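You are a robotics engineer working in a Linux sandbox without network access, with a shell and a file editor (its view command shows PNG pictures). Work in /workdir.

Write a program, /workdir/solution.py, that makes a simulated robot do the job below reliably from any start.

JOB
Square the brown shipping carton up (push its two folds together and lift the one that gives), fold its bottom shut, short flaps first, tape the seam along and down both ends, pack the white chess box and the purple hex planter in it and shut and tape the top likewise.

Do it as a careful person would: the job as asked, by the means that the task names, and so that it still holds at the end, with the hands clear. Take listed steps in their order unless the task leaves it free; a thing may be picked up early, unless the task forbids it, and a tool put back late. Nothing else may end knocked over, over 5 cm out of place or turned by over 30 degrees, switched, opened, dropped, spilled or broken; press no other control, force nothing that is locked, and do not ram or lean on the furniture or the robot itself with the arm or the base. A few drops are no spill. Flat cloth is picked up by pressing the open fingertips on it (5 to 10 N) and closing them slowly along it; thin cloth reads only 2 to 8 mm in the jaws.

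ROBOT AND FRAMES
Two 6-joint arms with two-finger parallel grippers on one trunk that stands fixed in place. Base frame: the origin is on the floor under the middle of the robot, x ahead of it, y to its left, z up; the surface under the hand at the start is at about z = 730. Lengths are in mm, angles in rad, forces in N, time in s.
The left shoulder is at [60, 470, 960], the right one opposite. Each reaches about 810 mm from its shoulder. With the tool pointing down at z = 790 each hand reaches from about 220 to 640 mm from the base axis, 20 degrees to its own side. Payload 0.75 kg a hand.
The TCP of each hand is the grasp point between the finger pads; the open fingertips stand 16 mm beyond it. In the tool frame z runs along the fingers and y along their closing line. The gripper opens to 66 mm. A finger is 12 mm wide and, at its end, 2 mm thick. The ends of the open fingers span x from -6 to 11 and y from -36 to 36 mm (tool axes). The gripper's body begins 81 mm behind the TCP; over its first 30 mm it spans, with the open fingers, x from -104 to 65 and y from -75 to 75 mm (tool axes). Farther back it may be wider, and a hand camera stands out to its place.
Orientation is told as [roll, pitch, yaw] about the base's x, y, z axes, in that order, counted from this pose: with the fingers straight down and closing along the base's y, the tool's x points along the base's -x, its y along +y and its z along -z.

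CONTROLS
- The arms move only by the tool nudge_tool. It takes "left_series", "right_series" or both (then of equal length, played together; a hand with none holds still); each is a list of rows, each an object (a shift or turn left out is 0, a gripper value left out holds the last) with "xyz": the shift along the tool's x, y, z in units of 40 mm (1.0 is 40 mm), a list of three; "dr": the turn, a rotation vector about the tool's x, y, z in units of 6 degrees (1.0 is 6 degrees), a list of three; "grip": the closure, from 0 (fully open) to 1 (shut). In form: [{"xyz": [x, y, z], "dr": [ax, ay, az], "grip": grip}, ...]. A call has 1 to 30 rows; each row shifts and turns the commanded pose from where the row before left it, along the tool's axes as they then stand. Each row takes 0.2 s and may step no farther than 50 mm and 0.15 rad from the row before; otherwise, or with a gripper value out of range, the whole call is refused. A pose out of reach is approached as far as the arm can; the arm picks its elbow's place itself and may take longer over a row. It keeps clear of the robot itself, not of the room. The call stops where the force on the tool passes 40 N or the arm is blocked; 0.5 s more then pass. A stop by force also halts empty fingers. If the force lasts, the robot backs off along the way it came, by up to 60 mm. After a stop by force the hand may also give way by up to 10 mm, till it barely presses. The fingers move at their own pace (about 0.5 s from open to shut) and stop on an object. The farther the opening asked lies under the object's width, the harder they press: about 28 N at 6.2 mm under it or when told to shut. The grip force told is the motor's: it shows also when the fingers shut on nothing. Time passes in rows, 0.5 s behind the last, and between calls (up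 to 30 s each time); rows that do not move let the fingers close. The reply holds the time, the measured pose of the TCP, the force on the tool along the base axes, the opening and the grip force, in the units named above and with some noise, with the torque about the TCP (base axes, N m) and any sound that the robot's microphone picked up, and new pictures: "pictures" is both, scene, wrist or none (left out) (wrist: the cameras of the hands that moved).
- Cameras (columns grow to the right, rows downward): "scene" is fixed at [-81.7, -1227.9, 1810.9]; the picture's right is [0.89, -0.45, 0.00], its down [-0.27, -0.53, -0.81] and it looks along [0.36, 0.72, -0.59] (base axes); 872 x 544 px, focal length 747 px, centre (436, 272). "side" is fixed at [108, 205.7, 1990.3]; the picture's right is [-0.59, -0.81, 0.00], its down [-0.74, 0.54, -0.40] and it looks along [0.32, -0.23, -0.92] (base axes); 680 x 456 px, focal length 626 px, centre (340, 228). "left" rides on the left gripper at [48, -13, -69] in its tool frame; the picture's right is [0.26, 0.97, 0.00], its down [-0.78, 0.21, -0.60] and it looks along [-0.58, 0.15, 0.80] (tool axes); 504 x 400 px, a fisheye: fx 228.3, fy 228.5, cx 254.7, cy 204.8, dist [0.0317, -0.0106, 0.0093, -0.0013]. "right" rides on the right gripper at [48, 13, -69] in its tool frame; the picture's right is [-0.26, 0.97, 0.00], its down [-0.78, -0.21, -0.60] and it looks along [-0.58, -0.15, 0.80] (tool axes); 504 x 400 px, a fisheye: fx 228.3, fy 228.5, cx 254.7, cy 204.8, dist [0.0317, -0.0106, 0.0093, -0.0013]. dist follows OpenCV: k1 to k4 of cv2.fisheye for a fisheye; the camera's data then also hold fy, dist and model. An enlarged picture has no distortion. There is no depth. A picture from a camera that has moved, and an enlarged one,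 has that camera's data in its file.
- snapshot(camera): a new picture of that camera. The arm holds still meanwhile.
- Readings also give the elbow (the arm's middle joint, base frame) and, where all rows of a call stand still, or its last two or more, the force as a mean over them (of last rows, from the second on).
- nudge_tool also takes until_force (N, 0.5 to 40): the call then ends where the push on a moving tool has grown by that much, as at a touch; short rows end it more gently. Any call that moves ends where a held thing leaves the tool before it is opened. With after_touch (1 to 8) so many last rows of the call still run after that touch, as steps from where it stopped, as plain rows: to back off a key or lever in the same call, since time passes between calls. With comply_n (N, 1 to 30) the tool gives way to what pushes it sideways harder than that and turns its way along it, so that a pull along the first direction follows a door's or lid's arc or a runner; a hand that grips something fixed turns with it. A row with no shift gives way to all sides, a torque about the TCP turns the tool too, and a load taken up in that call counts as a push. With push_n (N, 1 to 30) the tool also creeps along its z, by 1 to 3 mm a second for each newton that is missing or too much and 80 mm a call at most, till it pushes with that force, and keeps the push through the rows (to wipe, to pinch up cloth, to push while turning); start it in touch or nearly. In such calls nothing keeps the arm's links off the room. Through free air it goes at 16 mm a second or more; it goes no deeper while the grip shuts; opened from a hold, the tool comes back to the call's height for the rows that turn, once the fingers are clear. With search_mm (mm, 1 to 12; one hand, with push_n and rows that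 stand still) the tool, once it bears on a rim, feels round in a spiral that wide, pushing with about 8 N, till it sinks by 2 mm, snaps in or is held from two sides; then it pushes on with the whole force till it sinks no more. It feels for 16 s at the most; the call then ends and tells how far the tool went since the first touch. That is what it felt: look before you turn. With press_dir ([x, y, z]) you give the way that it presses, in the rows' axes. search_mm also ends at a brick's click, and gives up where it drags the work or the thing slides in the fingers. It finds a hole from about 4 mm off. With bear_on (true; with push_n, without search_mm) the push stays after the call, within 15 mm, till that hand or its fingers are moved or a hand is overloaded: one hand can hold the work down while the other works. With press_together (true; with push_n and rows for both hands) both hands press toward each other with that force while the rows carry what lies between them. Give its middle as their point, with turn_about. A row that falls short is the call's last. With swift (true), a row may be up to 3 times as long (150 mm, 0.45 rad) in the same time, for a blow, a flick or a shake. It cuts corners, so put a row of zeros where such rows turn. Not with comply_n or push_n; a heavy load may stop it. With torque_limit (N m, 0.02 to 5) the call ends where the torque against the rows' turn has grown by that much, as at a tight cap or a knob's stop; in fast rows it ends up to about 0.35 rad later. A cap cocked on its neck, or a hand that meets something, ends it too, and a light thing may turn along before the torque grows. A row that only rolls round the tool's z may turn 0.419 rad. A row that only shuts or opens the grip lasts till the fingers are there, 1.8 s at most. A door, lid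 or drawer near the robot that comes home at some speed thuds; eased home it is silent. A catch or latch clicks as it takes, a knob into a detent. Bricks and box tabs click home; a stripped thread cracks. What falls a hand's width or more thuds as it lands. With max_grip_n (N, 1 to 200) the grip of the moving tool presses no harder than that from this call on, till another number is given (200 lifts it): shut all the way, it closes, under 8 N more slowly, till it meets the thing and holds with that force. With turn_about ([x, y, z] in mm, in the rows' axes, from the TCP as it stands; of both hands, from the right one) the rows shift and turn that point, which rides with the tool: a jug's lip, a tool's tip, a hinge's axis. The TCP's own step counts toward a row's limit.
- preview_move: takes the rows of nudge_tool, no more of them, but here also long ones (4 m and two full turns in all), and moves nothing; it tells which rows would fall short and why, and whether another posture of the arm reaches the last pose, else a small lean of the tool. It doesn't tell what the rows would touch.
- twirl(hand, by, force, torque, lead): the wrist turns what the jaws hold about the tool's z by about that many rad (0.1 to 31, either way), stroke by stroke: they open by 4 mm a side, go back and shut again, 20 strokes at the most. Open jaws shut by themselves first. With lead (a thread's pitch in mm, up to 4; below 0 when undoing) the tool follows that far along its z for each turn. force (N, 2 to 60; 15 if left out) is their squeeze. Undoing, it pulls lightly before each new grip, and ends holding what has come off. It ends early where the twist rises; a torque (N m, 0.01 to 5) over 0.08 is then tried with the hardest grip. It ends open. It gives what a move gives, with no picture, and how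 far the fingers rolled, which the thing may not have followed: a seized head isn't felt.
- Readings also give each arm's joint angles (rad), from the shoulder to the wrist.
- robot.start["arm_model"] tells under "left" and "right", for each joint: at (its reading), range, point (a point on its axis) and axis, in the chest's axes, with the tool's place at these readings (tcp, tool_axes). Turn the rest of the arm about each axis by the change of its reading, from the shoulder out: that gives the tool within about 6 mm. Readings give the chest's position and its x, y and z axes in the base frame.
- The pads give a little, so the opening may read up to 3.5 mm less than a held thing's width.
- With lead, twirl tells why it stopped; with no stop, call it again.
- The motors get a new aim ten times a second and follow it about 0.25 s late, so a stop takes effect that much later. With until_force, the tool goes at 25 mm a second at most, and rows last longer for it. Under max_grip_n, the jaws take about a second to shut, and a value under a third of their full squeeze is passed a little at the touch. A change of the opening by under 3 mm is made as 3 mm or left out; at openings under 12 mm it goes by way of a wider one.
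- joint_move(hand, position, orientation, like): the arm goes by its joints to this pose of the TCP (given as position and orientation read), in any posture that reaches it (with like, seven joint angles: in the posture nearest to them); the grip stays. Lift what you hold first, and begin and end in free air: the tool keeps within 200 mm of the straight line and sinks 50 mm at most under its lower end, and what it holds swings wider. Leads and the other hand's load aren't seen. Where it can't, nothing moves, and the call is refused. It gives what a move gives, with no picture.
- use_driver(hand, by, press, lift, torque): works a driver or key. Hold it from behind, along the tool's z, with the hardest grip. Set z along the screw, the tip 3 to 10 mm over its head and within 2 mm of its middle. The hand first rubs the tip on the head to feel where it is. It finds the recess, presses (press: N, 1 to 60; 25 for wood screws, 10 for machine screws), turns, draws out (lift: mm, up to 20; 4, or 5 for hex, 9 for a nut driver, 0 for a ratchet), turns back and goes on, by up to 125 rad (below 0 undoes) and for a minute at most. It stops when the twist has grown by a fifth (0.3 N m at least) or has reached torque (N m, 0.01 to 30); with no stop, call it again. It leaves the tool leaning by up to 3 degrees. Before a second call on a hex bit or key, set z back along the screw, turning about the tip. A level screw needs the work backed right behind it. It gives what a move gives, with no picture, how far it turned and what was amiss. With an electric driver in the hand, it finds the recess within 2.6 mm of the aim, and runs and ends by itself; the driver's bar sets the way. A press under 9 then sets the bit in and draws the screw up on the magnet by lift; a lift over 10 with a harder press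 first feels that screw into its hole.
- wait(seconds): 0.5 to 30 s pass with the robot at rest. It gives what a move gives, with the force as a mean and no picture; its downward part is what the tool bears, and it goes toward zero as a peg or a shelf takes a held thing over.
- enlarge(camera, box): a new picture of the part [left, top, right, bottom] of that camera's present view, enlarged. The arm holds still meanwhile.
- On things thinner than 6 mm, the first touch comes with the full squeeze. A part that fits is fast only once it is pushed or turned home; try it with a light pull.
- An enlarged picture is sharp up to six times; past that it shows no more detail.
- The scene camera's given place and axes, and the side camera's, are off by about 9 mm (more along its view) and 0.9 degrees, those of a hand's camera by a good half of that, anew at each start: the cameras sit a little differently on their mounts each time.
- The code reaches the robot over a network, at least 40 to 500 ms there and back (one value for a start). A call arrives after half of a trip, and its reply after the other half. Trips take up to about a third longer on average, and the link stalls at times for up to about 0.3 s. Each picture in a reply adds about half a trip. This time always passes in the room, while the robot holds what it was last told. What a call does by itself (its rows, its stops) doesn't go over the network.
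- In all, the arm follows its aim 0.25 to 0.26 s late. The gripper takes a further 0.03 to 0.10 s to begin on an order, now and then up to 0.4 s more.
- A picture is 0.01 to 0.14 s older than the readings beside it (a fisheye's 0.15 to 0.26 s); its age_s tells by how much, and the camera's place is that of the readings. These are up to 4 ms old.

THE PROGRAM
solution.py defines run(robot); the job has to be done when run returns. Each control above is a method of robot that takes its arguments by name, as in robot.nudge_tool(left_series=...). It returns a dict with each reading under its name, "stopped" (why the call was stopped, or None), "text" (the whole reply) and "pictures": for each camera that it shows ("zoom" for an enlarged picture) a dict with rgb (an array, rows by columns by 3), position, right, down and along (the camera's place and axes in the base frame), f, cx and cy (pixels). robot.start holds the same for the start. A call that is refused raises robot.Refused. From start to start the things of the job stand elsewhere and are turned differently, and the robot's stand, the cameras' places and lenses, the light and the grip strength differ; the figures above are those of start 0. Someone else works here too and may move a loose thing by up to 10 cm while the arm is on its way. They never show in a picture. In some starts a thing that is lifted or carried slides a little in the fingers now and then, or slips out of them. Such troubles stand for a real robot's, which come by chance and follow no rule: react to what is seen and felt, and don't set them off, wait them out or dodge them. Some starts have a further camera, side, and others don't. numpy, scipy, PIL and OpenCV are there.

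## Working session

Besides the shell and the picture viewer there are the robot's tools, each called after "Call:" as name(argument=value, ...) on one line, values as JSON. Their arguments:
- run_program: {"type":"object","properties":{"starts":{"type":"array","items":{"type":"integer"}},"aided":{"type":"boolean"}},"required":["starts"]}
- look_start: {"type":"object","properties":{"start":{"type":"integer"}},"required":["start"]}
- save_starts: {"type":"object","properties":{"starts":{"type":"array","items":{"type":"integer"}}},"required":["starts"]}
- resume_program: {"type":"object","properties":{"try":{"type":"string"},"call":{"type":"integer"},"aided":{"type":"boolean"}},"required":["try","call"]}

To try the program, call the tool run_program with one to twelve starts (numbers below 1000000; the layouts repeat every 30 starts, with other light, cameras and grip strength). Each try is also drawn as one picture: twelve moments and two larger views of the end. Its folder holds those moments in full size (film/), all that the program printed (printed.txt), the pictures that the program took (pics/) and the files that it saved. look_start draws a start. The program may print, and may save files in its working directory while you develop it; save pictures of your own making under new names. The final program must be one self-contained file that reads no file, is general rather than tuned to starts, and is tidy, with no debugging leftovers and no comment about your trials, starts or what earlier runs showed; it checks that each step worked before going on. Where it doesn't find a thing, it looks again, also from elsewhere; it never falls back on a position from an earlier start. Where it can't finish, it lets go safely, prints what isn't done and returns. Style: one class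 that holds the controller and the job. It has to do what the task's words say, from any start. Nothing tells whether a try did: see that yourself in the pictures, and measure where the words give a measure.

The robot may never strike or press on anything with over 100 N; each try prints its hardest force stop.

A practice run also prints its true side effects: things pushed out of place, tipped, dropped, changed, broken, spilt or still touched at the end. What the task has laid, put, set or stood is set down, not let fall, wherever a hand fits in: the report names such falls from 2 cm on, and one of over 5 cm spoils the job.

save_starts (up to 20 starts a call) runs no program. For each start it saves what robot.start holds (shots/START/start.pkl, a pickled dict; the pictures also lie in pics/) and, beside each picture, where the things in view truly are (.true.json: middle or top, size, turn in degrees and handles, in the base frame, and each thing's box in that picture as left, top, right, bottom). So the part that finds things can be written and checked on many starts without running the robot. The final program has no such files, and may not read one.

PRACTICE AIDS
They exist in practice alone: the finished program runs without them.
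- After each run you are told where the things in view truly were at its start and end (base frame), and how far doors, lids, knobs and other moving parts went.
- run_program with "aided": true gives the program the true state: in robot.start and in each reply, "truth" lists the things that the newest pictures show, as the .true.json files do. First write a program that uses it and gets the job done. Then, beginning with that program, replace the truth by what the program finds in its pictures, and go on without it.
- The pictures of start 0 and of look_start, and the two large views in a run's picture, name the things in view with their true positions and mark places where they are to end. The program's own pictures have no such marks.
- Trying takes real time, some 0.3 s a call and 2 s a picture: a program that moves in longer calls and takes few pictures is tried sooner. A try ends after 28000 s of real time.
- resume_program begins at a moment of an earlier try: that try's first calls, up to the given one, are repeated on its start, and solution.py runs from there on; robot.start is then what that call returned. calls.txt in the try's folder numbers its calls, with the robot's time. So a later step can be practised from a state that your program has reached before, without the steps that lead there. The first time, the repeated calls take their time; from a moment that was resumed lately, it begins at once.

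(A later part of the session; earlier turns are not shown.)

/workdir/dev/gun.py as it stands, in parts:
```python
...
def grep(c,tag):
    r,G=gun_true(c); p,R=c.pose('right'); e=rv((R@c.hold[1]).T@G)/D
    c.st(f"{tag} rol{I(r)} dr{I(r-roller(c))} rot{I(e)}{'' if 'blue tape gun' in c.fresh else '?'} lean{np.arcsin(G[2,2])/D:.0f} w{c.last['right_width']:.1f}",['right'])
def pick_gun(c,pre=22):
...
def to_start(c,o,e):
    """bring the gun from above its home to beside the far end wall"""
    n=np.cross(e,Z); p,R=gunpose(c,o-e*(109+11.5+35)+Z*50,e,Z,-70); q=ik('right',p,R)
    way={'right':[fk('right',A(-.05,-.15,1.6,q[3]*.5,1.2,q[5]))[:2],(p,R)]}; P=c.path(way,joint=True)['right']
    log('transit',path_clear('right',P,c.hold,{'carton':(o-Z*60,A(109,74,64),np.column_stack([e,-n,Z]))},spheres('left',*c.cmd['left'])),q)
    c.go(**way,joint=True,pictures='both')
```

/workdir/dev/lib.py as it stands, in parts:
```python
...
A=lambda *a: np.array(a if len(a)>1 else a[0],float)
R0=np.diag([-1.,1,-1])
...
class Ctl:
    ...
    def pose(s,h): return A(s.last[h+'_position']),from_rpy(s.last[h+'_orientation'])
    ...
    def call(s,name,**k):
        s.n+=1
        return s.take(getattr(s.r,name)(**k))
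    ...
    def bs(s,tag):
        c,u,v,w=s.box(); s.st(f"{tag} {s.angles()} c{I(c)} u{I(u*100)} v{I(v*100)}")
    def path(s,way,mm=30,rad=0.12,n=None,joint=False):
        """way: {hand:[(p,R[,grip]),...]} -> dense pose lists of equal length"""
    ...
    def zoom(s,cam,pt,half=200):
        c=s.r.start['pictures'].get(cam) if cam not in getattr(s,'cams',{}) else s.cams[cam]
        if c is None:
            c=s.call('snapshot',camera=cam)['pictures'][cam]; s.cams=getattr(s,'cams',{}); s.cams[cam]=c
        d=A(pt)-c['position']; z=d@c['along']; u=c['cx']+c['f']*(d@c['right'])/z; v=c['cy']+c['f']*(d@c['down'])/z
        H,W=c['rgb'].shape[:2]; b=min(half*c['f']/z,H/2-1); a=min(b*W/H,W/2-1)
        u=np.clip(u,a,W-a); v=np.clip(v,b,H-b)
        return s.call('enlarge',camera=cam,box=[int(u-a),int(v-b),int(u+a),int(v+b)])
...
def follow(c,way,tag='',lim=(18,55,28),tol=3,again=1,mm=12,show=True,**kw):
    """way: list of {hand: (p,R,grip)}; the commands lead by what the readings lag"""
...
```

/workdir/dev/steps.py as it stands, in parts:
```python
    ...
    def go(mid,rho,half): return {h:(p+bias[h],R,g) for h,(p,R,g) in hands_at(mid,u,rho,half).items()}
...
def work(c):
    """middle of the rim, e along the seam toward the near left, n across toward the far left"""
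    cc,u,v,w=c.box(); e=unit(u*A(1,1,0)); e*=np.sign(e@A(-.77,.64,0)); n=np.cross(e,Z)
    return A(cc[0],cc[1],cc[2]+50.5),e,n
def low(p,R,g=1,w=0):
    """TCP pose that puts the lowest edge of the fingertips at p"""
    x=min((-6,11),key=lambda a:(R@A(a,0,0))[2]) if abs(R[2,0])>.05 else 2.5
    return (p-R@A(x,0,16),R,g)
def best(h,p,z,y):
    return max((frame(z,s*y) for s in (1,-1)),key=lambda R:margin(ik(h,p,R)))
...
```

```bash
cd /workdir; ls runs/035* | head; ls runs/035*/pics; tools/lg 035 | tail -30; cat tools/mont.py; cat dev/clear.py
```

```text
calls.txt
film
film.png
log.txt
pics
printed.txt
solution.py
135_side.json
135_side.png
151_right.json
151_right.png
158_right.json
158_right.png
159_right.json
159_right.png
160_right.json
160_right.png
160_scene.json
160_scene.png
161_right.json
161_right.png
161_scene.json
161_scene.png
162_left.json
162_left.png
163_scene.json
163_scene.png
164_zoom.json
164_zoom.png
165_side.json
165_side.png
166_zoom.json
166_zoom.png
/workdir/runs/035_start2
[110 180.8] hold0 err2 w65/0 w89 B[91 87 42 42] T[1 0 -1 2] c(360,-92,851) u(-75,66,0) v(0,0,-100) |l p(349,-80,982) e(2,1,4) F(2,-2,3) |r p(402,-326,1043) e(2,4,-7) F(7,3,2)
[111 182.1] hold0 err7 w65/0 w89 B[91 88 42 54] T[1 0 -1 2] c(356,-98,854) u(-75,66,0) v(3,3,-100) |l p(350,-82,972) e(4,0,11) F(1,-1,6) |r p(402,-326,1043) e(2,4,-7) F(7,3,1)
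[112 183.2] hold1 err4 w52/0 w89 B[91 88 42 66] T[1 0 -1 4] c(356,-100,853) u(-75,66,0) v(2,2,-100) |l p(351,-81,958) e(7,1,12) F(1,-2,7) |r p(402,-326,1043) e(2,4,-7) F(6,3,2)
[113 184.4] hold2 err2 w38/0 w88 B[91 88 55 42] T[1 0 -1 2] c(348,-108,851) u(-77,64,0) v(0,0,-100) |l p(350,-81,943) e(8,1,12) F(2,-1,6) |r p(402,-326,1043) e(2,4,-7) F(6,3,1)
[114 185.9] hold3 err5 w36/4 w87 B[91 88 63 42] T[1 0 -1 2] c(347,-110,851) u(-77,64,0) v(0,0,-100) |l p(350,-83,937) e(10,-1,16) F(2,-3,12) |r p(402,-326,1043) e(2,4,-7) F(6,3,2)
[115 187.6] hold4 err13 w36/7 w87 B[91 88 64 42] T[1 0 -2 3] c(347,-111,851) u(-77,64,0) v(0,0,-100) |l p(349,-84,937) e(11,-3,28) F(0,-1,17) |r p(402,-326,1043) e(2,4,-7) F(6,2,0)
[116 188.9] hold5 err15 w37/10 w87 B[91 88 66 42] T[1 0 -3 4] c(346,-112,851) u(-77,64,0) v(0,0,-100) |l p(348,-85,936) e(10,-6,41) F(-1,-2,22) a4 |r p(402,-326,1043) e(1,4,-7) F(5,2,0)
pick q [-0.04  0.48  1.84 -0.13  0.45 -2.89] [-0.05  0.66  1.74 -0.15  0.37 -2.87]
[124 205.4] grip rol(749,-576,757) dr(10,-9,8) rot(-1,-1,1) lean90 w22.9 |r p(563,-506,748) e(1,15,-5) F(-7,-1,4)
[125 208.8] lifted rol(729,-579,819) dr(0,-10,-58) rot(4,11,-3) lean78 w21.7 |r p(559,-492,869) e(-2,7,-23) F(13,-1,-9)
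[126 211.4] high rol(676,-586,988) dr(2,23,-106) rot(4,28,0) lean64 w21.7 |r p(517,-511,1076) e(3,4,-27) F(1,0,-9) a4
hold [113.44  27.9  157.78] [-2.78 -0.02 -1.29]
transit {'table': (188, 'gun0'), 'platform': (143, 'upper'), 'leaflet': (29, 'gun2'), 'carton': (48, 'gun0'), 'arm': (146, 'gun0/hand7')} [ 0.11  0.29  1.18  0.76  1.41 -0.73]
[127 217.6] start rol(474,-196,964) dr(12,20,23) rot(-4,7,-4) lean-7 w21.7 |r p(533,-286,1111) e(1,-2,-11) F(-14,-2,-10)
[127 217.6] held w87 B[91 88 66 42] T[1 0 -3 4] c(346,-112,851) u(-77,64,0) v(0,0,-100) |l p(348,-86,936) e(10,-7,41) F(-2,3,20) a4 |r p(533,-286,1111) e(1,-2,-11) F(-14,-2,-10)
#!/usr/bin/env python3
"""mont.py RUN [pattern ...] [-c cols] [-w cellwidth]: montage of a run's pictures -> view/a.png"""
import sys, glob, os, re
from PIL import Image, ImageDraw
a=sys.argv[1:]; cols=3; w=480; out='view/a.png'; pats=[]; lo=-1; hi=1e9
while a:
    x=a.pop(0)
    if x=='-c': cols=int(a.pop(0))
    elif x=='-w': w=int(a.pop(0))
    elif x=='-o': out=a.pop(0)
    elif x=='-r': lo=int(a.pop(0)); hi=int(a.pop(0))
    else: pats.append(x)
run=pats.pop(0)
d=sorted(glob.glob('/workdir/runs/*'))[-1] if run=='L' else sorted(glob.glob(f'/workdir/runs/{run}*'))[0]
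fs=[]
for p in pats or ['']:
    fs+=sorted(glob.glob(f'{d}/{p}') if '/' in p else glob.glob(f'{d}/pics/*{p}*.png'))
def num(f):
    m=re.match(r'\d+',os.path.basename(f)); return int(m.group()) if m else 0
fs=[f for f in fs if lo<=num(f)<=hi]
ims=[Image.open(f).convert('RGB') for f in fs]
ims=[i.resize((w,int(i.height*w/i.width)),Image.LANCZOS) for i in ims]
h=max(i.height for i in ims); rows=(len(ims)+cols-1)//cols
W=Image.new('RGB',(w*min(cols,len(ims)),h*rows))
for j,(f,i) in enumerate(zip(fs,ims)):
    ImageDraw.Draw(i).text((3,2),os.path.basename(f)[:-4],fill=(255,255,0))
    W.paste(i,((j%cols)*w,(j//cols)*h))
W.save('/workdir/'+out); print(d,len(fs),W.size)
from lib import *
HAND=[((2,0,0),18),((0,22,-40),24),((0,-22,-40),24),((0,58,-92),24),((0,-58,-92),24),((0,0,-95),28),((54,0,-85),18),((-82,0,-105),34),((0,0,-145),38),((0,0,-200),42)]
GUN=[((106,-58,14),17),((106,-58,40),17),((0,0,27),58),((82,-30,27),26),((55,-50,10),25),((-80,-28,29),18),((-125,-28,29),18),((-172,-28,29),18)]
def spheres(h,p,R,hold=None,ROLLER=A(106,-58,27)):
    S=[(p+R@A(a),r,'hand%d'%i) for i,(a,r) in enumerate(HAND)]
    q=ik(h,p,R)
    if q is not None:
        _,_,el,w=fk(h,q); S+=[(w+(el-w)*f,45,'fore') for f in (.2,.4,.6,.8,1)]+[(el+(SH[h]-el)*f,50,'upper') for f in (.25,.5,.75)]
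    if hold: S+=[(p+R@(hold[0]+hold[1]@(A(a)-ROLLER)),r,'gun%d'%i) for i,(a,r) in enumerate(GUN)]
    return S
def boxd(p,cen,half,M=np.eye(3)):
    d=np.abs(M.T@(p-cen))-half; return np.linalg.norm(np.maximum(d,0))+min(d.max(),0)
ROOM={'table':(A(400,0,630),A(600,900,100)),'platform':(A(-100,0,700),A(290,900,135)),'leaflet':(A(770,-210,860),A(155,230,137))}
def clearance(S,boxes={},other=[]):
    out={}
    for k,b in {**ROOM,**boxes}.items(): out[k]=min((round(boxd(p,*b)-r),n) for p,r,n in S)
    if other: out['arm']=min((round(np.linalg.norm(p-p2)-r-r2),n+'/'+n2) for p,r,n in S for p2,r2,n2 in other)
    return out
def path_clear(h,poses,hold=None,boxes={},other=[]):
    L=[clearance(spheres(h,t[0],t[1],hold),boxes,other) for t in poses]
    return {k:min(l[k] for l in L) for k in L[0]}
```

```bash
cd /workdir; cat > solution.py <<'E'
import sys; sys.path.insert(0,'/workdir/dev')
from steps import *
from gun import *
def run(robot):
    c=Ctl(robot); c.call('snapshot',camera='side'); c.go(right=(c.cmd['right'][0]+Z*30,None)); c.go(right=(A(400,-330,1050),R0),joint=True)
    o,e,n=work(c); z=-e*np.sin(.65)-Z*np.cos(.65); R=best('left',o,z,n); c.bias={}; o=o+e*15
    P=lambda h,g=0:{'left':low(o+Z*h,R,g)}
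    c.go(**P(90),joint=True)
    follow(c,[P(62)],'hold',again=2,tol=2); c.call('wait',seconds=.5); c.call('snapshot',camera='left'); c.call('snapshot',camera='side')
    pickle.dump((c.fresh,c.pose('left'),o,e,n),open('t.pkl','wb'))
E
cat runs/035*/pics/162_left.json
```

```text
{"position": [279.5, -39.6, 955.6], "right": [0.5083, 0.8453, -0.1648], "down": [0.2715, 0.0244, 0.9621], "along": [0.8173, -0.5337, -0.217], "f": 228.3, "cx": 254.7, "cy": 204.8, "fy": 228.5, "dist": [0.0317, -0.0106, 0.0093, -0.0013], "model": "fisheye", "age_s": 0.208}
```

Call:
resume_program(try="034", call=104, aided=true)

```text
refused: try: one of 024_start2, 025_start2, 026_start2, 027_start2, 028_start2, 029_start2, 030_start2, 031_start2, 032_start2, 033_start2, 034_start2, 035_start2
```

```bash
cd /workdir; tools/lg; ls runs/036*/ runs/036*/pics; cat runs/036*/calls.txt | tail -12 | cut -c1-150
```

```text
/workdir/runs/035_start2
[110 180.8] hold0 err2 w65/0 w89 B[91 87 42 42] T[1 0 -1 2] c(360,-92,851) u(-75,66,0) v(0,0,-100) |l p(349,-80,982) e(2,1,4) F(2,-2,3) |r p(402,-326,1043) e(2,4,-7) F(7,3,2)
[111 182.1] hold0 err7 w65/0 w89 B[91 88 42 54] T[1 0 -1 2] c(356,-98,854) u(-75,66,0) v(3,3,-100) |l p(350,-82,972) e(4,0,11) F(1,-1,6) |r p(402,-326,1043) e(2,4,-7) F(7,3,1)
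[112 183.2] hold1 err4 w52/0 w89 B[91 88 42 66] T[1 0 -1 4] c(356,-100,853) u(-75,66,0) v(2,2,-100) |l p(351,-81,958) e(7,1,12) F(1,-2,7) |r p(402,-326,1043) e(2,4,-7) F(6,3,2)
[113 184.4] hold2 err2 w38/0 w88 B[91 88 55 42] T[1 0 -1 2] c(348,-108,851) u(-77,64,0) v(0,0,-100) |l p(350,-81,943) e(8,1,12) F(2,-1,6) |r p(402,-326,1043) e(2,4,-7) F(6,3,1)
[114 185.9] hold3 err5 w36/4 w87 B[91 88 63 42] T[1 0 -1 2] c(347,-110,851) u(-77,64,0) v(0,0,-100) |l p(350,-83,937) e(10,-1,16) F(2,-3,12) |r p(402,-326,1043) e(2,4,-7) F(6,3,2)
[115 187.6] hold4 err13 w36/7 w87 B[91 88 64 42] T[1 0 -2 3] c(347,-111,851) u(-77,64,0) v(0,0,-100) |l p(349,-84,937) e(11,-3,28) F(0,-1,17) |r p(402,-326,1043) e(2,4,-7) F(6,2,0)
[116 188.9] hold5 err15 w37/10 w87 B[91 88 66 42] T[1 0 -3 4] c(346,-112,851) u(-77,64,0) v(0,0,-100) |l p(348,-85,936) e(10,-6,41) F(-1,-2,22) a4 |r p(402,-326,1043) e(1,4,-7) F(5,2,0)
pick q [-0.04  0.48  1.84 -0.13  0.45 -2.89] [-0.05  0.66  1.74 -0.15  0.37 -2.87]
[124 205.4] grip rol(749,-576,757) dr(10,-9,8) rot(-1,-1,1) lean90 w22.9 |r p(563,-506,748) e(1,15,-5) F(-7,-1,4)
[125 208.8] lifted rol(729,-579,819) dr(0,-10,-58) rot(4,11,-3) lean78 w21.7 |r p(559,-492,869) e(-2,7,-23) F(13,-1,-9)
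[126 211.4] high rol(676,-586,988) dr(2,23,-106) rot(4,28,0) lean64 w21.7 |r p(517,-511,1076) e(3,4,-27) F(1,0,-9) a4
hold [113.44  27.9  157.78] [-2.78 -0.02 -1.29]
transit {'table': (188, 'gun0'), 'platform': (143, 'upper'), 'leaflet': (29, 'gun2'), 'carton': (48, 'gun0'), 'arm': (146, 'gun0/hand7')} [ 0.11  0.29  1.18  0.76  1.41 -0.73]
[127 217.6] start rol(474,-196,964) dr(12,20,23) rot(-4,7,-4) lean-7 w21.7 |r p(533,-286,1111) e(1,-2,-11) F(-14,-2,-10)
[127 217.6] held w87 B[91 88 66 42] T[1 0 -3 4] c(346,-112,851) u(-77,64,0) v(0,0,-100) |l p(348,-86,936) e(10,-7,41) F(-2,3,20) a4 |r p(533,-286,1111) e(1,-2,-11) F(-14,-2,-10)ls: cannot access 'runs/036*/': No such file or directory
ls: cannot access 'runs/036*/pics': No such file or directory
cat: 'runs/036*/calls.txt': No such file or directory
```

Call:
resume_program(try="034_start2", call=104, aided=true)

```text
start 2: the program ran to its end; ended at 183 s after 9 calls; force stops 0; side effects: order carton back bottom is still touched; picture: runs/036_start2/film.png
truly, at the start (base frame, mm): brown shipping carton middle [385.0, -88.0, 732.0], turned -100.0 degrees; white chess box middle [536.0, 98.0, 749.0], turned -46.0 degrees; brown shipping carton inside top [341.0, -80.0, 803.0], turned -100.0 degrees; purple hex planter middle [477.0, 228.0, 751.0], turned -63.0 degrees; brown shipping carton back wall middle [361.0, -225.0, 741.0], turned to 178.0 degrees (shut 90.0, open 0.0); brown shipping carton back bottom flap middle [276.0, -211.0, 741.0], turned to 0.0 degrees (shut 90.0, open 0.0); brown shipping carton back top flap middle [447.0, -240.0, 741.0], turned to 0.0 degrees (shut 90.0, open 0.0); brown shipping carton right bottom flap middle [274.0, -246.0, 734.0], turned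 to -0.0 degrees (shut 90.0, open 0.0); brown shipping carton left wall middle [391.0, -53.0, 738.0], turned to 2.0 degrees (shut 90.0, open 0.0); brown shipping carton front bottom flap middle [300.0, -73.0, 732.0], turned to 0.0 degrees (shut 90.0, open 0.0); brown shipping carton front top flap middle [470.0, -102.0, 732.0], turned to 0.0 degrees (shut 90.0, open 0.0); brown shipping carton left bottom flap middle [310.0, -39.0, 738.0], turned to 0.0 degrees (shut 90.0, open 0.0); brown shipping carton left top flap middle [472.0, -67.0, 738.0], turned to 0.0 degrees (shut 90.0, open 0.0); carton leaflet middle [779.0, -173.0, 863.0], turned -94.0 degrees
truly, at the end (base frame, mm): brown shipping carton middle [409.0, -39.0, 851.0], turned 139.0 degrees; white chess box middle [541.0, 104.0, 749.0], turned -41.0 degrees; brown shipping carton inside top [361.0, -93.0, 896.0], turned 139.0 degrees; purple hex planter middle [477.0, 228.0, 751.0], turned -63.0 degrees; brown shipping carton front bottom flap middle [393.0, -57.0, 929.0], turned to 42.2 degrees (shut 90.0, open 0.0); brown shipping carton back bottom flap middle [327.0, -127.0, 929.0], turned to 41.5 degrees (shut 90.0, open 0.0); brown shipping carton right bottom flap middle [306.0, -45.0, 900.0], turned to 87.2 degrees (shut 90.0, open 0.0); brown shipping carton left bottom flap middle [414.0, -138.0, 898.0], turned to 90.7 degrees (shut 90.0, open 0.0); brown shipping carton back wall middle [312.0, -145.0, 851.0], turned to 91.3 degrees (shut 90.0, open 0.0); brown shipping carton right wall middle [280.0, -21.0, 851.0], turned to 88.7 degrees (shut 90.0, open 0.0); brown shipping carton left wall middle [440.0, -163.0, 851.0], turned to 88.7 degrees (shut 90.0, open 0.0); brown shipping carton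 front top flap middle [409.0, -38.0, 765.0], turned to -1.0 degrees (shut 90.0, open 0.0); brown shipping carton back top flap middle [312.0, -144.0, 765.0], turned to 2.0 degrees (shut 90.0, open 0.0); brown shipping carton right top flap middle [280.0, -21.0, 769.0], turned to 0.0 degrees (shut 90.0, open 0.0); brown shipping carton left top flap middle [440.0, -162.0, 769.0], turned to 1.2 degrees (shut 90.0, open 0.0); blue tape gun middle [618.0, -498.0, 759.0], turned -11.0 degrees
truly, parts that move: brown shipping carton back wall turns from 90 (shut) to 0 (open) degrees: 178 at the start, 91.3 to 178 on the way, 91.3 at the end; brown shipping carton back bottom flap turns from 90 (shut) to 0 (open) degrees: 0 at the start, 0 to 41.5 on the way, 41.5 at the end; brown shipping carton back top flap turns from 90 (shut) to 0 (open) degrees: 0 at the start, 0 to 2 on the way, 2 at the end; brown shipping carton right bottom flap turns from 90 (shut) to 0 (open) degrees: -0 at the start, -0 to 87.2 on the way, 87.2 at the end; brown shipping carton left wall turns from 90 (shut) to 0 (open) degrees: 2 at the start, 2 to 88.7 on the way, 88.7 at the end; brown shipping carton front bottom flap turns from 90 (shut) to 0 (open) degrees: 0 at the start, 0 to 42.2 on the way, 42.2 at the end; brown shipping carton front top flap turns from 90 (shut) to 0 (open) degrees: 0 at the start, -1 to 0 on the way, -1 at the end; brown shipping carton left bottom flap turns from 90 (shut) to 0 (open) degrees: 0 at the start, 0 to 90.7 on the way, 90.7 at the end
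```

```bash
cd /workdir; tools/lg | tail -3; ls runs/036*/ runs/036*/pics; cat runs/036*/calls.txt | tail -8 | cut -c1-150
```

```text
/workdir/runs/036_start2
[110 180.8] hold0 err2 w65/0 w89 B[91 87 42 42] T[1 0 -1 2] c(360,-92,851) u(-75,66,0) v(0,0,-100) |l p(350,-80,982) e(2,1,4) F(1,-2,4) |r p(402,-326,1044) e(1,4,-6) F(7,3,2)
runs/036_start2/:
calls.txt
film
film.png
log.txt
pics
printed.txt
solution.py
t.pkl

runs/036_start2/pics:
136_side.json
136_side.png
144_left.json
144_left.png
145_side.json
145_side.png
106 170.0 s nudge_tool
107 175.0 s nudge_tool
108 178.5 s nudge_tool
109 179.8 s nudge_tool
110 180.8 s nudge_tool
111 182.2 s wait
112 182.4 s snapshot
113 182.9 s snapshot
```

```bash
cd /workdir; cat > dev/cam.py <<'E'
import numpy as np, cv2, json
from lib import *
from PIL import Image
def loadpic(f):
    c=json.load(open(f[:-4]+'.json')); c['rgb']=np.array(Image.open(f).convert('RGB'))
    for k in ('position','right','down','along'): c[k]=A(c[k])
    return c
def project(c,P):
    d=(np.asarray(P,float)-c['position'])@np.column_stack([c['right'],c['down'],c['along']])
    if c.get('model')=='fisheye':
        r=np.hypot(d[...,0],d[...,1])+1e-9; t=np.arctan2(r,d[...,2]); k=c['dist']; t2=t*t
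        s=t*(1+t2*(k[0]+t2*(k[1]+t2*(k[2]+t2*k[3]))))/r
        return np.stack([c['cx']+c['f']*s*d[...,0],c['cy']+c['fy']*s*d[...,1]],-1)
    return np.stack([c['cx']+c['f']*d[...,0]/d[...,2],c['cy']+c.get('fy',c['f'])*d[...,1]/d[...,2]],-1)
def draw(c,segs,out,scale=2,col=(255,0,0),im=None):
    if im is None: im=cv2.resize(c['rgb'],None,fx=scale,fy=scale,interpolation=cv2.INTER_CUBIC)
    for a,b in segs:
        p=(project(c,np.linspace(a,b,16))+.5)*scale-.5
        cv2.polylines(im,[np.int32(p*8)],False,col,1,cv2.LINE_AA,3)
    if out: Image.fromarray(im).save(out)
    return im
E
cat > /tmp/a.py <<'E'
import sys; sys.path.insert(0,'/workdir/dev')
from cam import *
c=loadpic('/workdir/runs/036_start2/pics/144_left.png'); t,(p,R),o,e,n=pickle.load(open('/workdir/runs/036_start2/t.pkl','rb'))
o=o-e*15; S=[]
for s in (1,-1):
    h=o+s*n*72; d=-s*n*np.sin(42*D)+Z*np.cos(42*D); C=[h-e*105,h+e*105,h+e*105+d*70.5,h-e*105+d*70.5]; S+=list(zip(C,C[1:]+C[:1]))
    S+=[(p+R@A(-6,s*33,16),p+R@A(11,s*33,16))]
draw(c,S,'/workdir/view/a.png')
E
python3 /tmp/a.py
```

```text
(no output)
```

View /workdir/view/a.png

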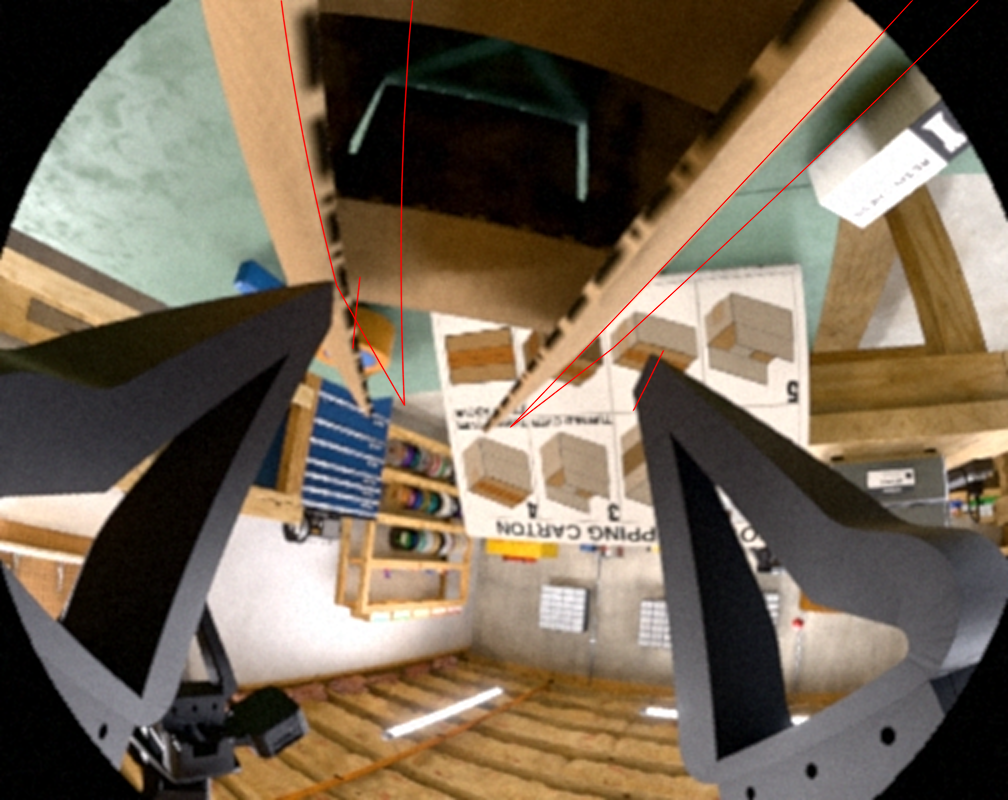

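```bash
cd /workdir; cat > solution.py <<'E'
import sys; sys.path.insert(0,'/workdir/dev')
from steps import *
from gun import *
def run(robot):
    c=Ctl(robot); c.call('snapshot',camera='side')
    o,e,n=work(c); z=-e*np.sin(.65)-Z*np.cos(.65); R=best('left',o,z,n); c.bias={}; o=o+e*15-n*12+Z*9
    P=lambda h,g=0:{'left':low(o+Z*h,R,g)}
    follow(c,[P(70),P(62)],'hold',again=2,tol=2); follow(c,[P(*w) for w in ((44,0),(34,.1),(22,.25),(12,.33),(3,.36),(0,.36))],'hold',again=0,lim=(18,15,30))
    c.call('snapshot',camera='left')
    pick_gun(c); o,e,n=work(c)
    to_start(c,o,e); c.call('snapshot',camera='left'); grep(c,'start'); c.bs('held'); c.zoom('scene',o-e*100+Z*50,250); c.zoom('side',o-e*100+Z*50,250)
E
```

```text
(no output)
```

Call:
resume_program(try="036_start2", call=112, aided=true)

```text
start 2: the program ran to its end; ended at 227 s after 28 calls; force stops 0; side effects: order carton back bottom is still touched; order gun is still touched; picture: runs/037_start2/film.png
truly, at the start (base frame, mm): brown shipping carton middle [385.0, -88.0, 732.0], turned -100.0 degrees; white chess box middle [536.0, 98.0, 749.0], turned -46.0 degrees; brown shipping carton inside top [341.0, -80.0, 803.0], turned -100.0 degrees; purple hex planter middle [477.0, 228.0, 751.0], turned -63.0 degrees; brown shipping carton back wall middle [361.0, -225.0, 741.0], turned to 178.0 degrees (shut 90.0, open 0.0); brown shipping carton back bottom flap middle [276.0, -211.0, 741.0], turned to 0.0 degrees (shut 90.0, open 0.0); brown shipping carton back top flap middle [447.0, -240.0, 741.0], turned to 0.0 degrees (shut 90.0, open 0.0); brown shipping carton right bottom flap middle [274.0, -246.0, 734.0], turned to -0.0 degrees (shut 90.0, open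 0.0); brown shipping carton left wall middle [391.0, -53.0, 738.0], turned to 2.0 degrees (shut 90.0, open 0.0); brown shipping carton front bottom flap middle [300.0, -73.0, 732.0], turned to 0.0 degrees (shut 90.0, open 0.0); brown shipping carton front top flap middle [470.0, -102.0, 732.0], turned to 0.0 degrees (shut 90.0, open 0.0); brown shipping carton left bottom flap middle [310.0, -39.0, 738.0], turned to 0.0 degrees (shut 90.0, open 0.0); brown shipping carton left top flap middle [472.0, -67.0, 738.0], turned to 0.0 degrees (shut 90.0, open 0.0); carton leaflet middle [779.0, -173.0, 863.0], turned -94.0 degrees
truly, at the end (base frame, mm): brown shipping carton middle [430.0, -18.0, 851.0], turned 137.0 degrees; white chess box middle [541.0, 104.0, 749.0], turned -41.0 degrees; brown shipping carton inside top [382.0, -71.0, 896.0], turned 137.0 degrees; purple hex planter middle [477.0, 228.0, 751.0], turned -63.0 degrees; brown shipping carton back bottom flap middle [349.0, -101.0, 925.0], turned to 50.1 degrees (shut 90.0, open 0.0); brown shipping carton right bottom flap middle [328.0, -22.0, 900.0], turned to 87.8 degrees (shut 90.0, open 0.0); blue tape gun middle [569.0, -243.0, 1074.0], turned 127.0 degrees; brown shipping carton back wall middle [330.0, -122.0, 851.0], turned to 91.4 degrees (shut 90.0, open 0.0); brown shipping carton front bottom flap middle [414.0, -36.0, 929.0], turned to 42.0 degrees (shut 90.0, open 0.0); brown shipping carton left bottom flap middle [433.0, -118.0, 898.0], turned to 90.6 degrees (shut 90.0, open 0.0); brown shipping carton right wall middle [302.0, 3.0, 851.0], turned to 88.6 degrees (shut 90.0, open 0.0); brown shipping carton left wall middle [459.0, -143.0, 851.0], turned to 88.6 degrees (shut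 90.0, open 0.0); brown shipping carton back top flap middle [330.0, -122.0, 765.0], turned to -0.0 degrees (shut 90.0, open 0.0); brown shipping carton right top flap middle [302.0, 3.0, 769.0], turned to 0.0 degrees (shut 90.0, open 0.0); brown shipping carton front top flap middle [430.0, -19.0, 765.0], turned to 1.7 degrees (shut 90.0, open 0.0); brown shipping carton left top flap middle [458.0, -142.0, 769.0], turned to 1.2 degrees (shut 90.0, open 0.0)
truly, parts that move: brown shipping carton back wall turns from 90 (shut) to 0 (open) degrees: 178 at the start, 91.3 to 178 on the way, 91.4 at the end; brown shipping carton back bottom flap turns from 90 (shut) to 0 (open) degrees: 0 at the start, 0 to 50.4 on the way, 50.1 at the end; brown shipping carton back top flap turns from 90 (shut) to 0 (open) degrees: 0 at the start, 0 to 2 on the way, -0 at the end; brown shipping carton right bottom flap turns from 90 (shut) to 0 (open) degrees: -0 at the start, -0 to 87.8 on the way, 87.8 at the end; brown shipping carton left wall turns from 90 (shut) to 0 (open) degrees: 2 at the start, 2 to 88.7 on the way, 88.6 at the end; brown shipping carton front bottom flap turns from 90 (shut) to 0 (open) degrees: 0 at the start, 0 to 42.3 on the way, 42 at the end; brown shipping carton front top flap turns from 90 (shut) to 0 (open) degrees: 0 at the start, -1 to 1.9 on the way, 1.7 at the end; brown shipping carton left bottom flap turns from 90 (shut) to 0 (open) degrees: 0 at the start, 0 to 90.7 on the way, 90.6 at the end
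```

```bash
cd /workdir; tools/lg | cut -c1-190; tools/mont.py L left zoom -c 2 -w 560
```

```text
/workdir/runs/037_start2
[115 185.3] hold0 err2 w65/0 w89 B[91 87 42 42] T[1 0 -1 2] c(360,-92,851) u(-75,66,0) v(0,0,-100) |l p(341,-90,999) e(2,3,-6) F(-6,15,-4) |r p(401,-326,1044) e(0,0,0) F(6,3,2)
[118 188.3] hold1 err6 w65/0 w89 B[91 87 42 42] T[1 0 -1 2] c(360,-92,851) u(-75,66,0) v(0,0,-100) |l p(340,-91,986) e(1,-1,-10) F(5,-9,1) |r p(401,-326,1044) e(0,0,0) F(5,2,1)
[119 189.4] hold0 err3 w65/0 w89 B[91 87 42 42] T[1 0 -1 2] c(360,-92,851) u(-75,66,0) v(0,0,-100) |l p(339,-90,977) e(0,-1,-6) F(4,-8,2) |r p(401,-326,1044) e(0,0,0) F(5,2,1)
[120 190.7] hold1 err4 w60/0 w89 B[91 87 42 42] T[1 0 1 1] c(362,-90,851) u(-75,66,0) v(0,0,-100) |l p(338,-92,967) e(-3,-2,-3) F(1,-6,4) |r p(401,-327,1044) e(0,0,0) F(5,2,1)
[121 191.9] hold2 err9 w50/0 w89 B[91 87 42 45] T[1 0 1 1] c(363,-89,851) u(-75,66,0) v(0,0,-100) |l p(338,-93,961) e(-5,-5,5) F(0,-2,4) |r p(401,-327,1044) e(0,0,0) F(5,2,0)
[122 193.2] hold3 err3 w45/0 w89 B[91 88 42 50] T[1 0 2 0] c(374,-76,851) u(-74,67,0) v(0,0,-100) |l p(338,-92,944) e(-6,-6,6) F(1,-2,5) |r p(401,-327,1044) e(-1,-1,0) F(4,2,1)
[123 194.7] hold4 err5 w42/1 w89 B[91 88 42 49] T[1 0 2 0] c(380,-70,851) u(-73,68,0) v(0,0,-100) |l p(340,-92,938) e(-7,-8,11) F(-1,-2,8) |r p(401,-327,1044) e(-1,-1,0) F(4,2,1)
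[124 195.7] hold5 err8 w42/2 w89 B[91 88 42 50] T[1 0 2 0] c(380,-70,851) u(-73,68,0) v(0,0,-100) |l p(340,-93,937) e(-7,-11,17) F(0,-5,12) |r p(401,-327,1044) e(-1,-1,1) F(4,3,0)
pick q [-0.04  0.48  1.84 -0.13  0.45 -2.89] [-0.05  0.66  1.74 -0.15  0.37 -2.87]
[132 210.9] grip rol(748,-574,757) dr(9,-7,-3) rot(-1,0,2) lean90 w22.9 |r p(564,-502,759) e(-1,5,6) F(-10,1,4)
[133 214.3] lifted rol(722,-580,802) dr(-4,-3,-86) rot(3,25,-2) lean66 w21.7 |r p(558,-496,878) e(-3,3,-13) F(12,0,-8)
[134 216.8] high rol(673,-599,1004) dr(7,19,-102) rot(4,31,0) lean62 w21.7 |r p(511,-517,1085) e(-3,-1,-18) F(1,1,-10)
hold [119.78  28.58 156.25] [-2.74 -0.02 -1.38]
transit {'table': (183, 'gun0'), 'platform': (133, 'upper'), 'leaflet': (6, 'gun2'), 'carton': (48, 'gun0'), 'arm': (142, 'gun1/hand0')} [ 0.2   0.51  0.8   0.67  1.48 -0.5 ]
[135 224.1] start rol(498,-170,965) dr(2,14,15) rot(-8,4,-4) lean-6 w21.7 |r p(573,-246,1123) e(3,-7,-2) F(-19,-3,-13)
[135 224.1] held w89 B[91 88 42 50] T[1 0 2 -0] c(380,-70,851) u(-73,68,0) v(0,0,-100) |l p(340,-93,937) e(-7,-10,17) F(-2,0,11) |r p(573,-246,1123) e(3,-7,-2) F(-19,-3,-13)
/workdir/runs/037_start2 5 (1120, 1332)
```

View /workdir/view/a.png

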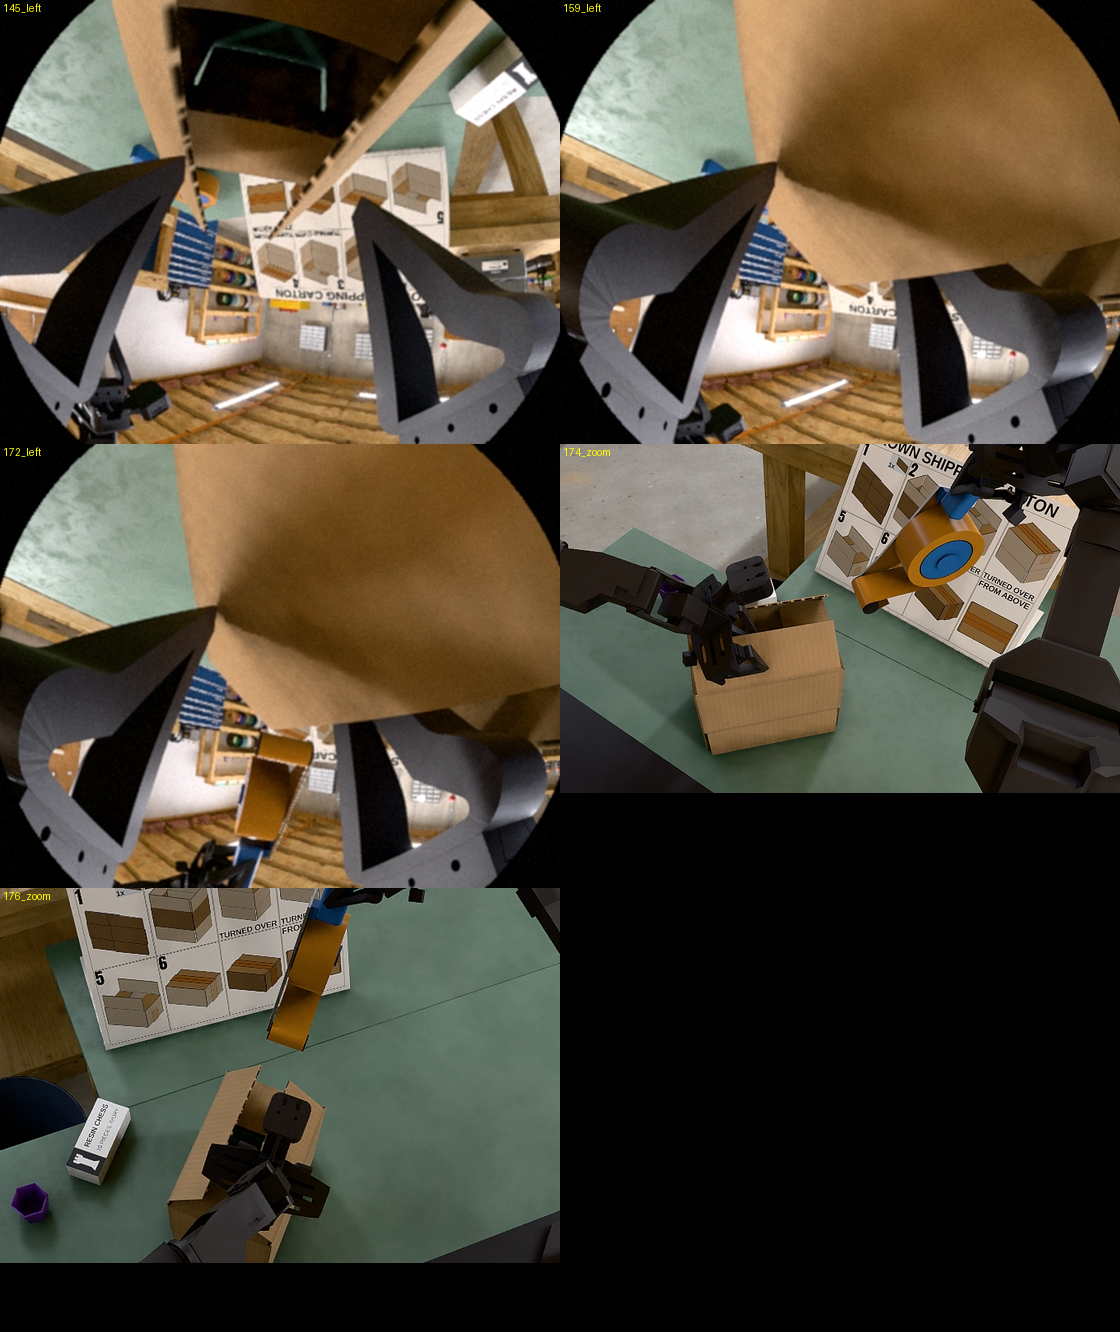

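```bash
cd /workdir; cat > solution.py <<'E'
import sys; sys.path.insert(0,'/workdir/dev')
from steps import *
from gun import *
def run(robot):
    c=Ctl(robot); c.call('snapshot',camera='side')
    o,e,n=work(c); z=-e*np.sin(.65)-Z*np.cos(.65); R=best('left',o,z,n); c.bias={}; o=o+e*15-n*9+Z*9
    P=lambda h,g=0:{'left':low(o+Z*h,R,g)}
    follow(c,[P(70),P(62)],'hold',again=2,tol=2); c.call('snapshot',camera='left'); follow(c,[P(*w) for w in ((44,0),(34,0),(22,0),(12,0),(3,0),(-3,0))],'hold',again=0,lim=(18,15,34))
    c.call('snapshot',camera='left');c.call('snapshot',camera='side'); c.bs('x')
E
```

```text
(no output)
```

Call:
resume_program(try="036_start2", call=112, aided=true)

```text
start 2: the program ran to its end; ended at 197 s after 15 calls; force stops 0; side effects: order carton back bottom is still touched; order carton front bottom is still touched; picture: runs/038_start2/film.png
truly, at the start (base frame, mm): brown shipping carton middle [385.0, -88.0, 732.0], turned -100.0 degrees; white chess box middle [536.0, 98.0, 749.0], turned -46.0 degrees; brown shipping carton inside top [341.0, -80.0, 803.0], turned -100.0 degrees; purple hex planter middle [477.0, 228.0, 751.0], turned -63.0 degrees; brown shipping carton back wall middle [361.0, -225.0, 741.0], turned to 178.0 degrees (shut 90.0, open 0.0); brown shipping carton back bottom flap middle [276.0, -211.0, 741.0], turned to 0.0 degrees (shut 90.0, open 0.0); brown shipping carton back top flap middle [447.0, -240.0, 741.0], turned to 0.0 degrees (shut 90.0, open 0.0); brown shipping carton right bottom flap middle [274.0, -246.0, 734.0], turned to -0.0 degrees (shut 90.0, open 0.0); brown shipping carton left wall middle [391.0, -53.0, 738.0], turned to 2.0 degrees (shut 90.0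, open 0.0); brown shipping carton front bottom flap middle [300.0, -73.0, 732.0], turned to 0.0 degrees (shut 90.0, open 0.0); brown shipping carton front top flap middle [470.0, -102.0, 732.0], turned to 0.0 degrees (shut 90.0, open 0.0); brown shipping carton left bottom flap middle [310.0, -39.0, 738.0], turned to 0.0 degrees (shut 90.0, open 0.0); brown shipping carton left top flap middle [472.0, -67.0, 738.0], turned to 0.0 degrees (shut 90.0, open 0.0); carton leaflet middle [779.0, -173.0, 863.0], turned -94.0 degrees
truly, at the end (base frame, mm): brown shipping carton middle [410.0, -38.0, 851.0], turned 139.0 degrees; white chess box middle [541.0, 104.0, 749.0], turned -41.0 degrees; brown shipping carton inside top [362.0, -92.0, 896.0], turned 139.0 degrees; purple hex planter middle [477.0, 228.0, 751.0], turned -63.0 degrees; brown shipping carton back bottom flap middle [335.0, -117.0, 908.0], turned to 80.9 degrees (shut 90.0, open 0.0); brown shipping carton front bottom flap middle [386.0, -64.0, 908.0], turned to 80.3 degrees (shut 90.0, open 0.0); brown shipping carton right bottom flap middle [307.0, -44.0, 899.0], turned to 89.2 degrees (shut 90.0, open 0.0); brown shipping carton left bottom flap middle [415.0, -137.0, 898.0], turned to 90.7 degrees (shut 90.0, open 0.0); brown shipping carton back wall middle [312.0, -144.0, 851.0], turned to 91.3 degrees (shut 90.0, open 0.0); brown shipping carton right wall middle [281.0, -20.0, 851.0], turned to 88.7 degrees (shut 90.0, open 0.0); brown shipping carton left wall middle [441.0, -162.0, 851.0], turned to 88.7 degrees (shut 90.0, open 0.0); brown shipping carton back top flap middle [313.0, -143.0, 765.0], turned to 0.9 degrees (shut 90.0, open 0.0); brown shipping carton right top flap middle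 [281.0, -20.0, 769.0], turned to 0.0 degrees (shut 90.0, open 0.0); brown shipping carton left top flap middle [440.0, -161.0, 769.0], turned to 1.2 degrees (shut 90.0, open 0.0); blue tape gun middle [618.0, -498.0, 759.0], turned -11.0 degrees; carton leaflet middle [779.0, -173.0, 863.0], turned -94.0 degrees
truly, parts that move: brown shipping carton back wall turns from 90 (shut) to 0 (open) degrees: 178 at the start, 91.3 to 178 on the way, 91.3 at the end; brown shipping carton back bottom flap turns from 90 (shut) to 0 (open) degrees: 0 at the start, 0 to 80.9 on the way, 80.9 at the end; brown shipping carton back top flap turns from 90 (shut) to 0 (open) degrees: 0 at the start, 0 to 2 on the way, 0.9 at the end; brown shipping carton right bottom flap turns from 90 (shut) to 0 (open) degrees: -0 at the start, -0 to 89.2 on the way, 89.2 at the end; brown shipping carton left wall turns from 90 (shut) to 0 (open) degrees: 2 at the start, 2 to 88.7 on the way, 88.7 at the end; brown shipping carton front bottom flap turns from 90 (shut) to 0 (open) degrees: 0 at the start, 0 to 80.3 on the way, 80.3 at the end; brown shipping carton front top flap turns from 90 (shut) to 0 (open) degrees: 0 at the start, -1 to 0 on the way, -0 at the end; brown shipping carton left bottom flap turns from 90 (shut) to 0 (open) degrees: 0 at the start, 0 to 90.7 on the way, 90.7 at the end
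```

```bash
cd /workdir; tools/lg | cut -c1-150; tools/mont.py L left -c 2 -w 500 -r 146 999
```

```text
/workdir/runs/038_start2
[115 185.3] hold0 err1 w65/0 w89 B[91 87 42 42] T[1 0 -1 2] c(360,-92,851) u(-75,66,0) v(0,0,-100) |l p(343,-88,1000) e(1,3,-5) F(-6,15,-3) |r p(401,-
[118 188.3] hold1 err5 w65/0 w89 B[91 87 42 42] T[1 0 -1 2] c(360,-92,851) u(-75,66,0) v(0,0,-100) |l p(342,-88,987) e(1,0,-8) F(1,-2,0) |r p(401,-326
[120 189.9] hold0 err3 w65/0 w89 B[91 87 42 42] T[1 0 -1 2] c(360,-92,851) u(-75,66,0) v(0,0,-100) |l p(341,-88,977) e(0,0,-5) F(3,-6,2) |r p(401,-326
[121 191.1] hold1 err7 w66/0 w89 B[91 87 44 42] T[1 0 -1 2] c(360,-92,851) u(-75,66,0) v(0,0,-100) |l p(342,-89,971) e(0,-1,2) F(2,-3,5) |r p(401,-327
[122 192.3] hold2 err8 w66/0 w89 B[91 88 52 47] T[1 0 -1 1] c(360,-92,851) u(-75,66,0) v(0,0,-100) |l p(342,-90,960) e(-1,-3,9) F(0,-2,7) |r p(401,-32
[123 193.5] hold3 err6 w66/2 w89 B[91 88 64 58] T[1 0 -0 1] c(361,-91,851) u(-75,66,0) v(0,0,-100) |l p(342,-91,948) e(-2,-6,13) F(0,-2,9) |r p(401,-3
[124 194.7] hold4 err8 w65/0 w89 B[91 89 72 68] T[1 0 -0 1] c(361,-91,851) u(-75,66,0) v(0,0,-100) |l p(342,-91,940) e(-2,-9,20) F(0,-4,13) |r p(401,-
[125 195.9] hold5 err6 w64/0 w89 B[91 89 80 80] T[1 0 -0 1] c(361,-91,851) u(-75,66,0) v(0,0,-100) |l p(343,-90,933) e(-2,-10,25) F(1,-7,14) a3 |r p(4
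[125 195.9] x w89 B[91 89 80 81] T[1 0 ? 1] c(361,-91,851) u(-75,66,0) v(0,0,-100) |l p(343,-90,933) e(-2,-10,25) F(1,-7,14) a3 |r p(401,-327,1044) e(
/workdir/runs/038_start2 3 (1000, 792)
```

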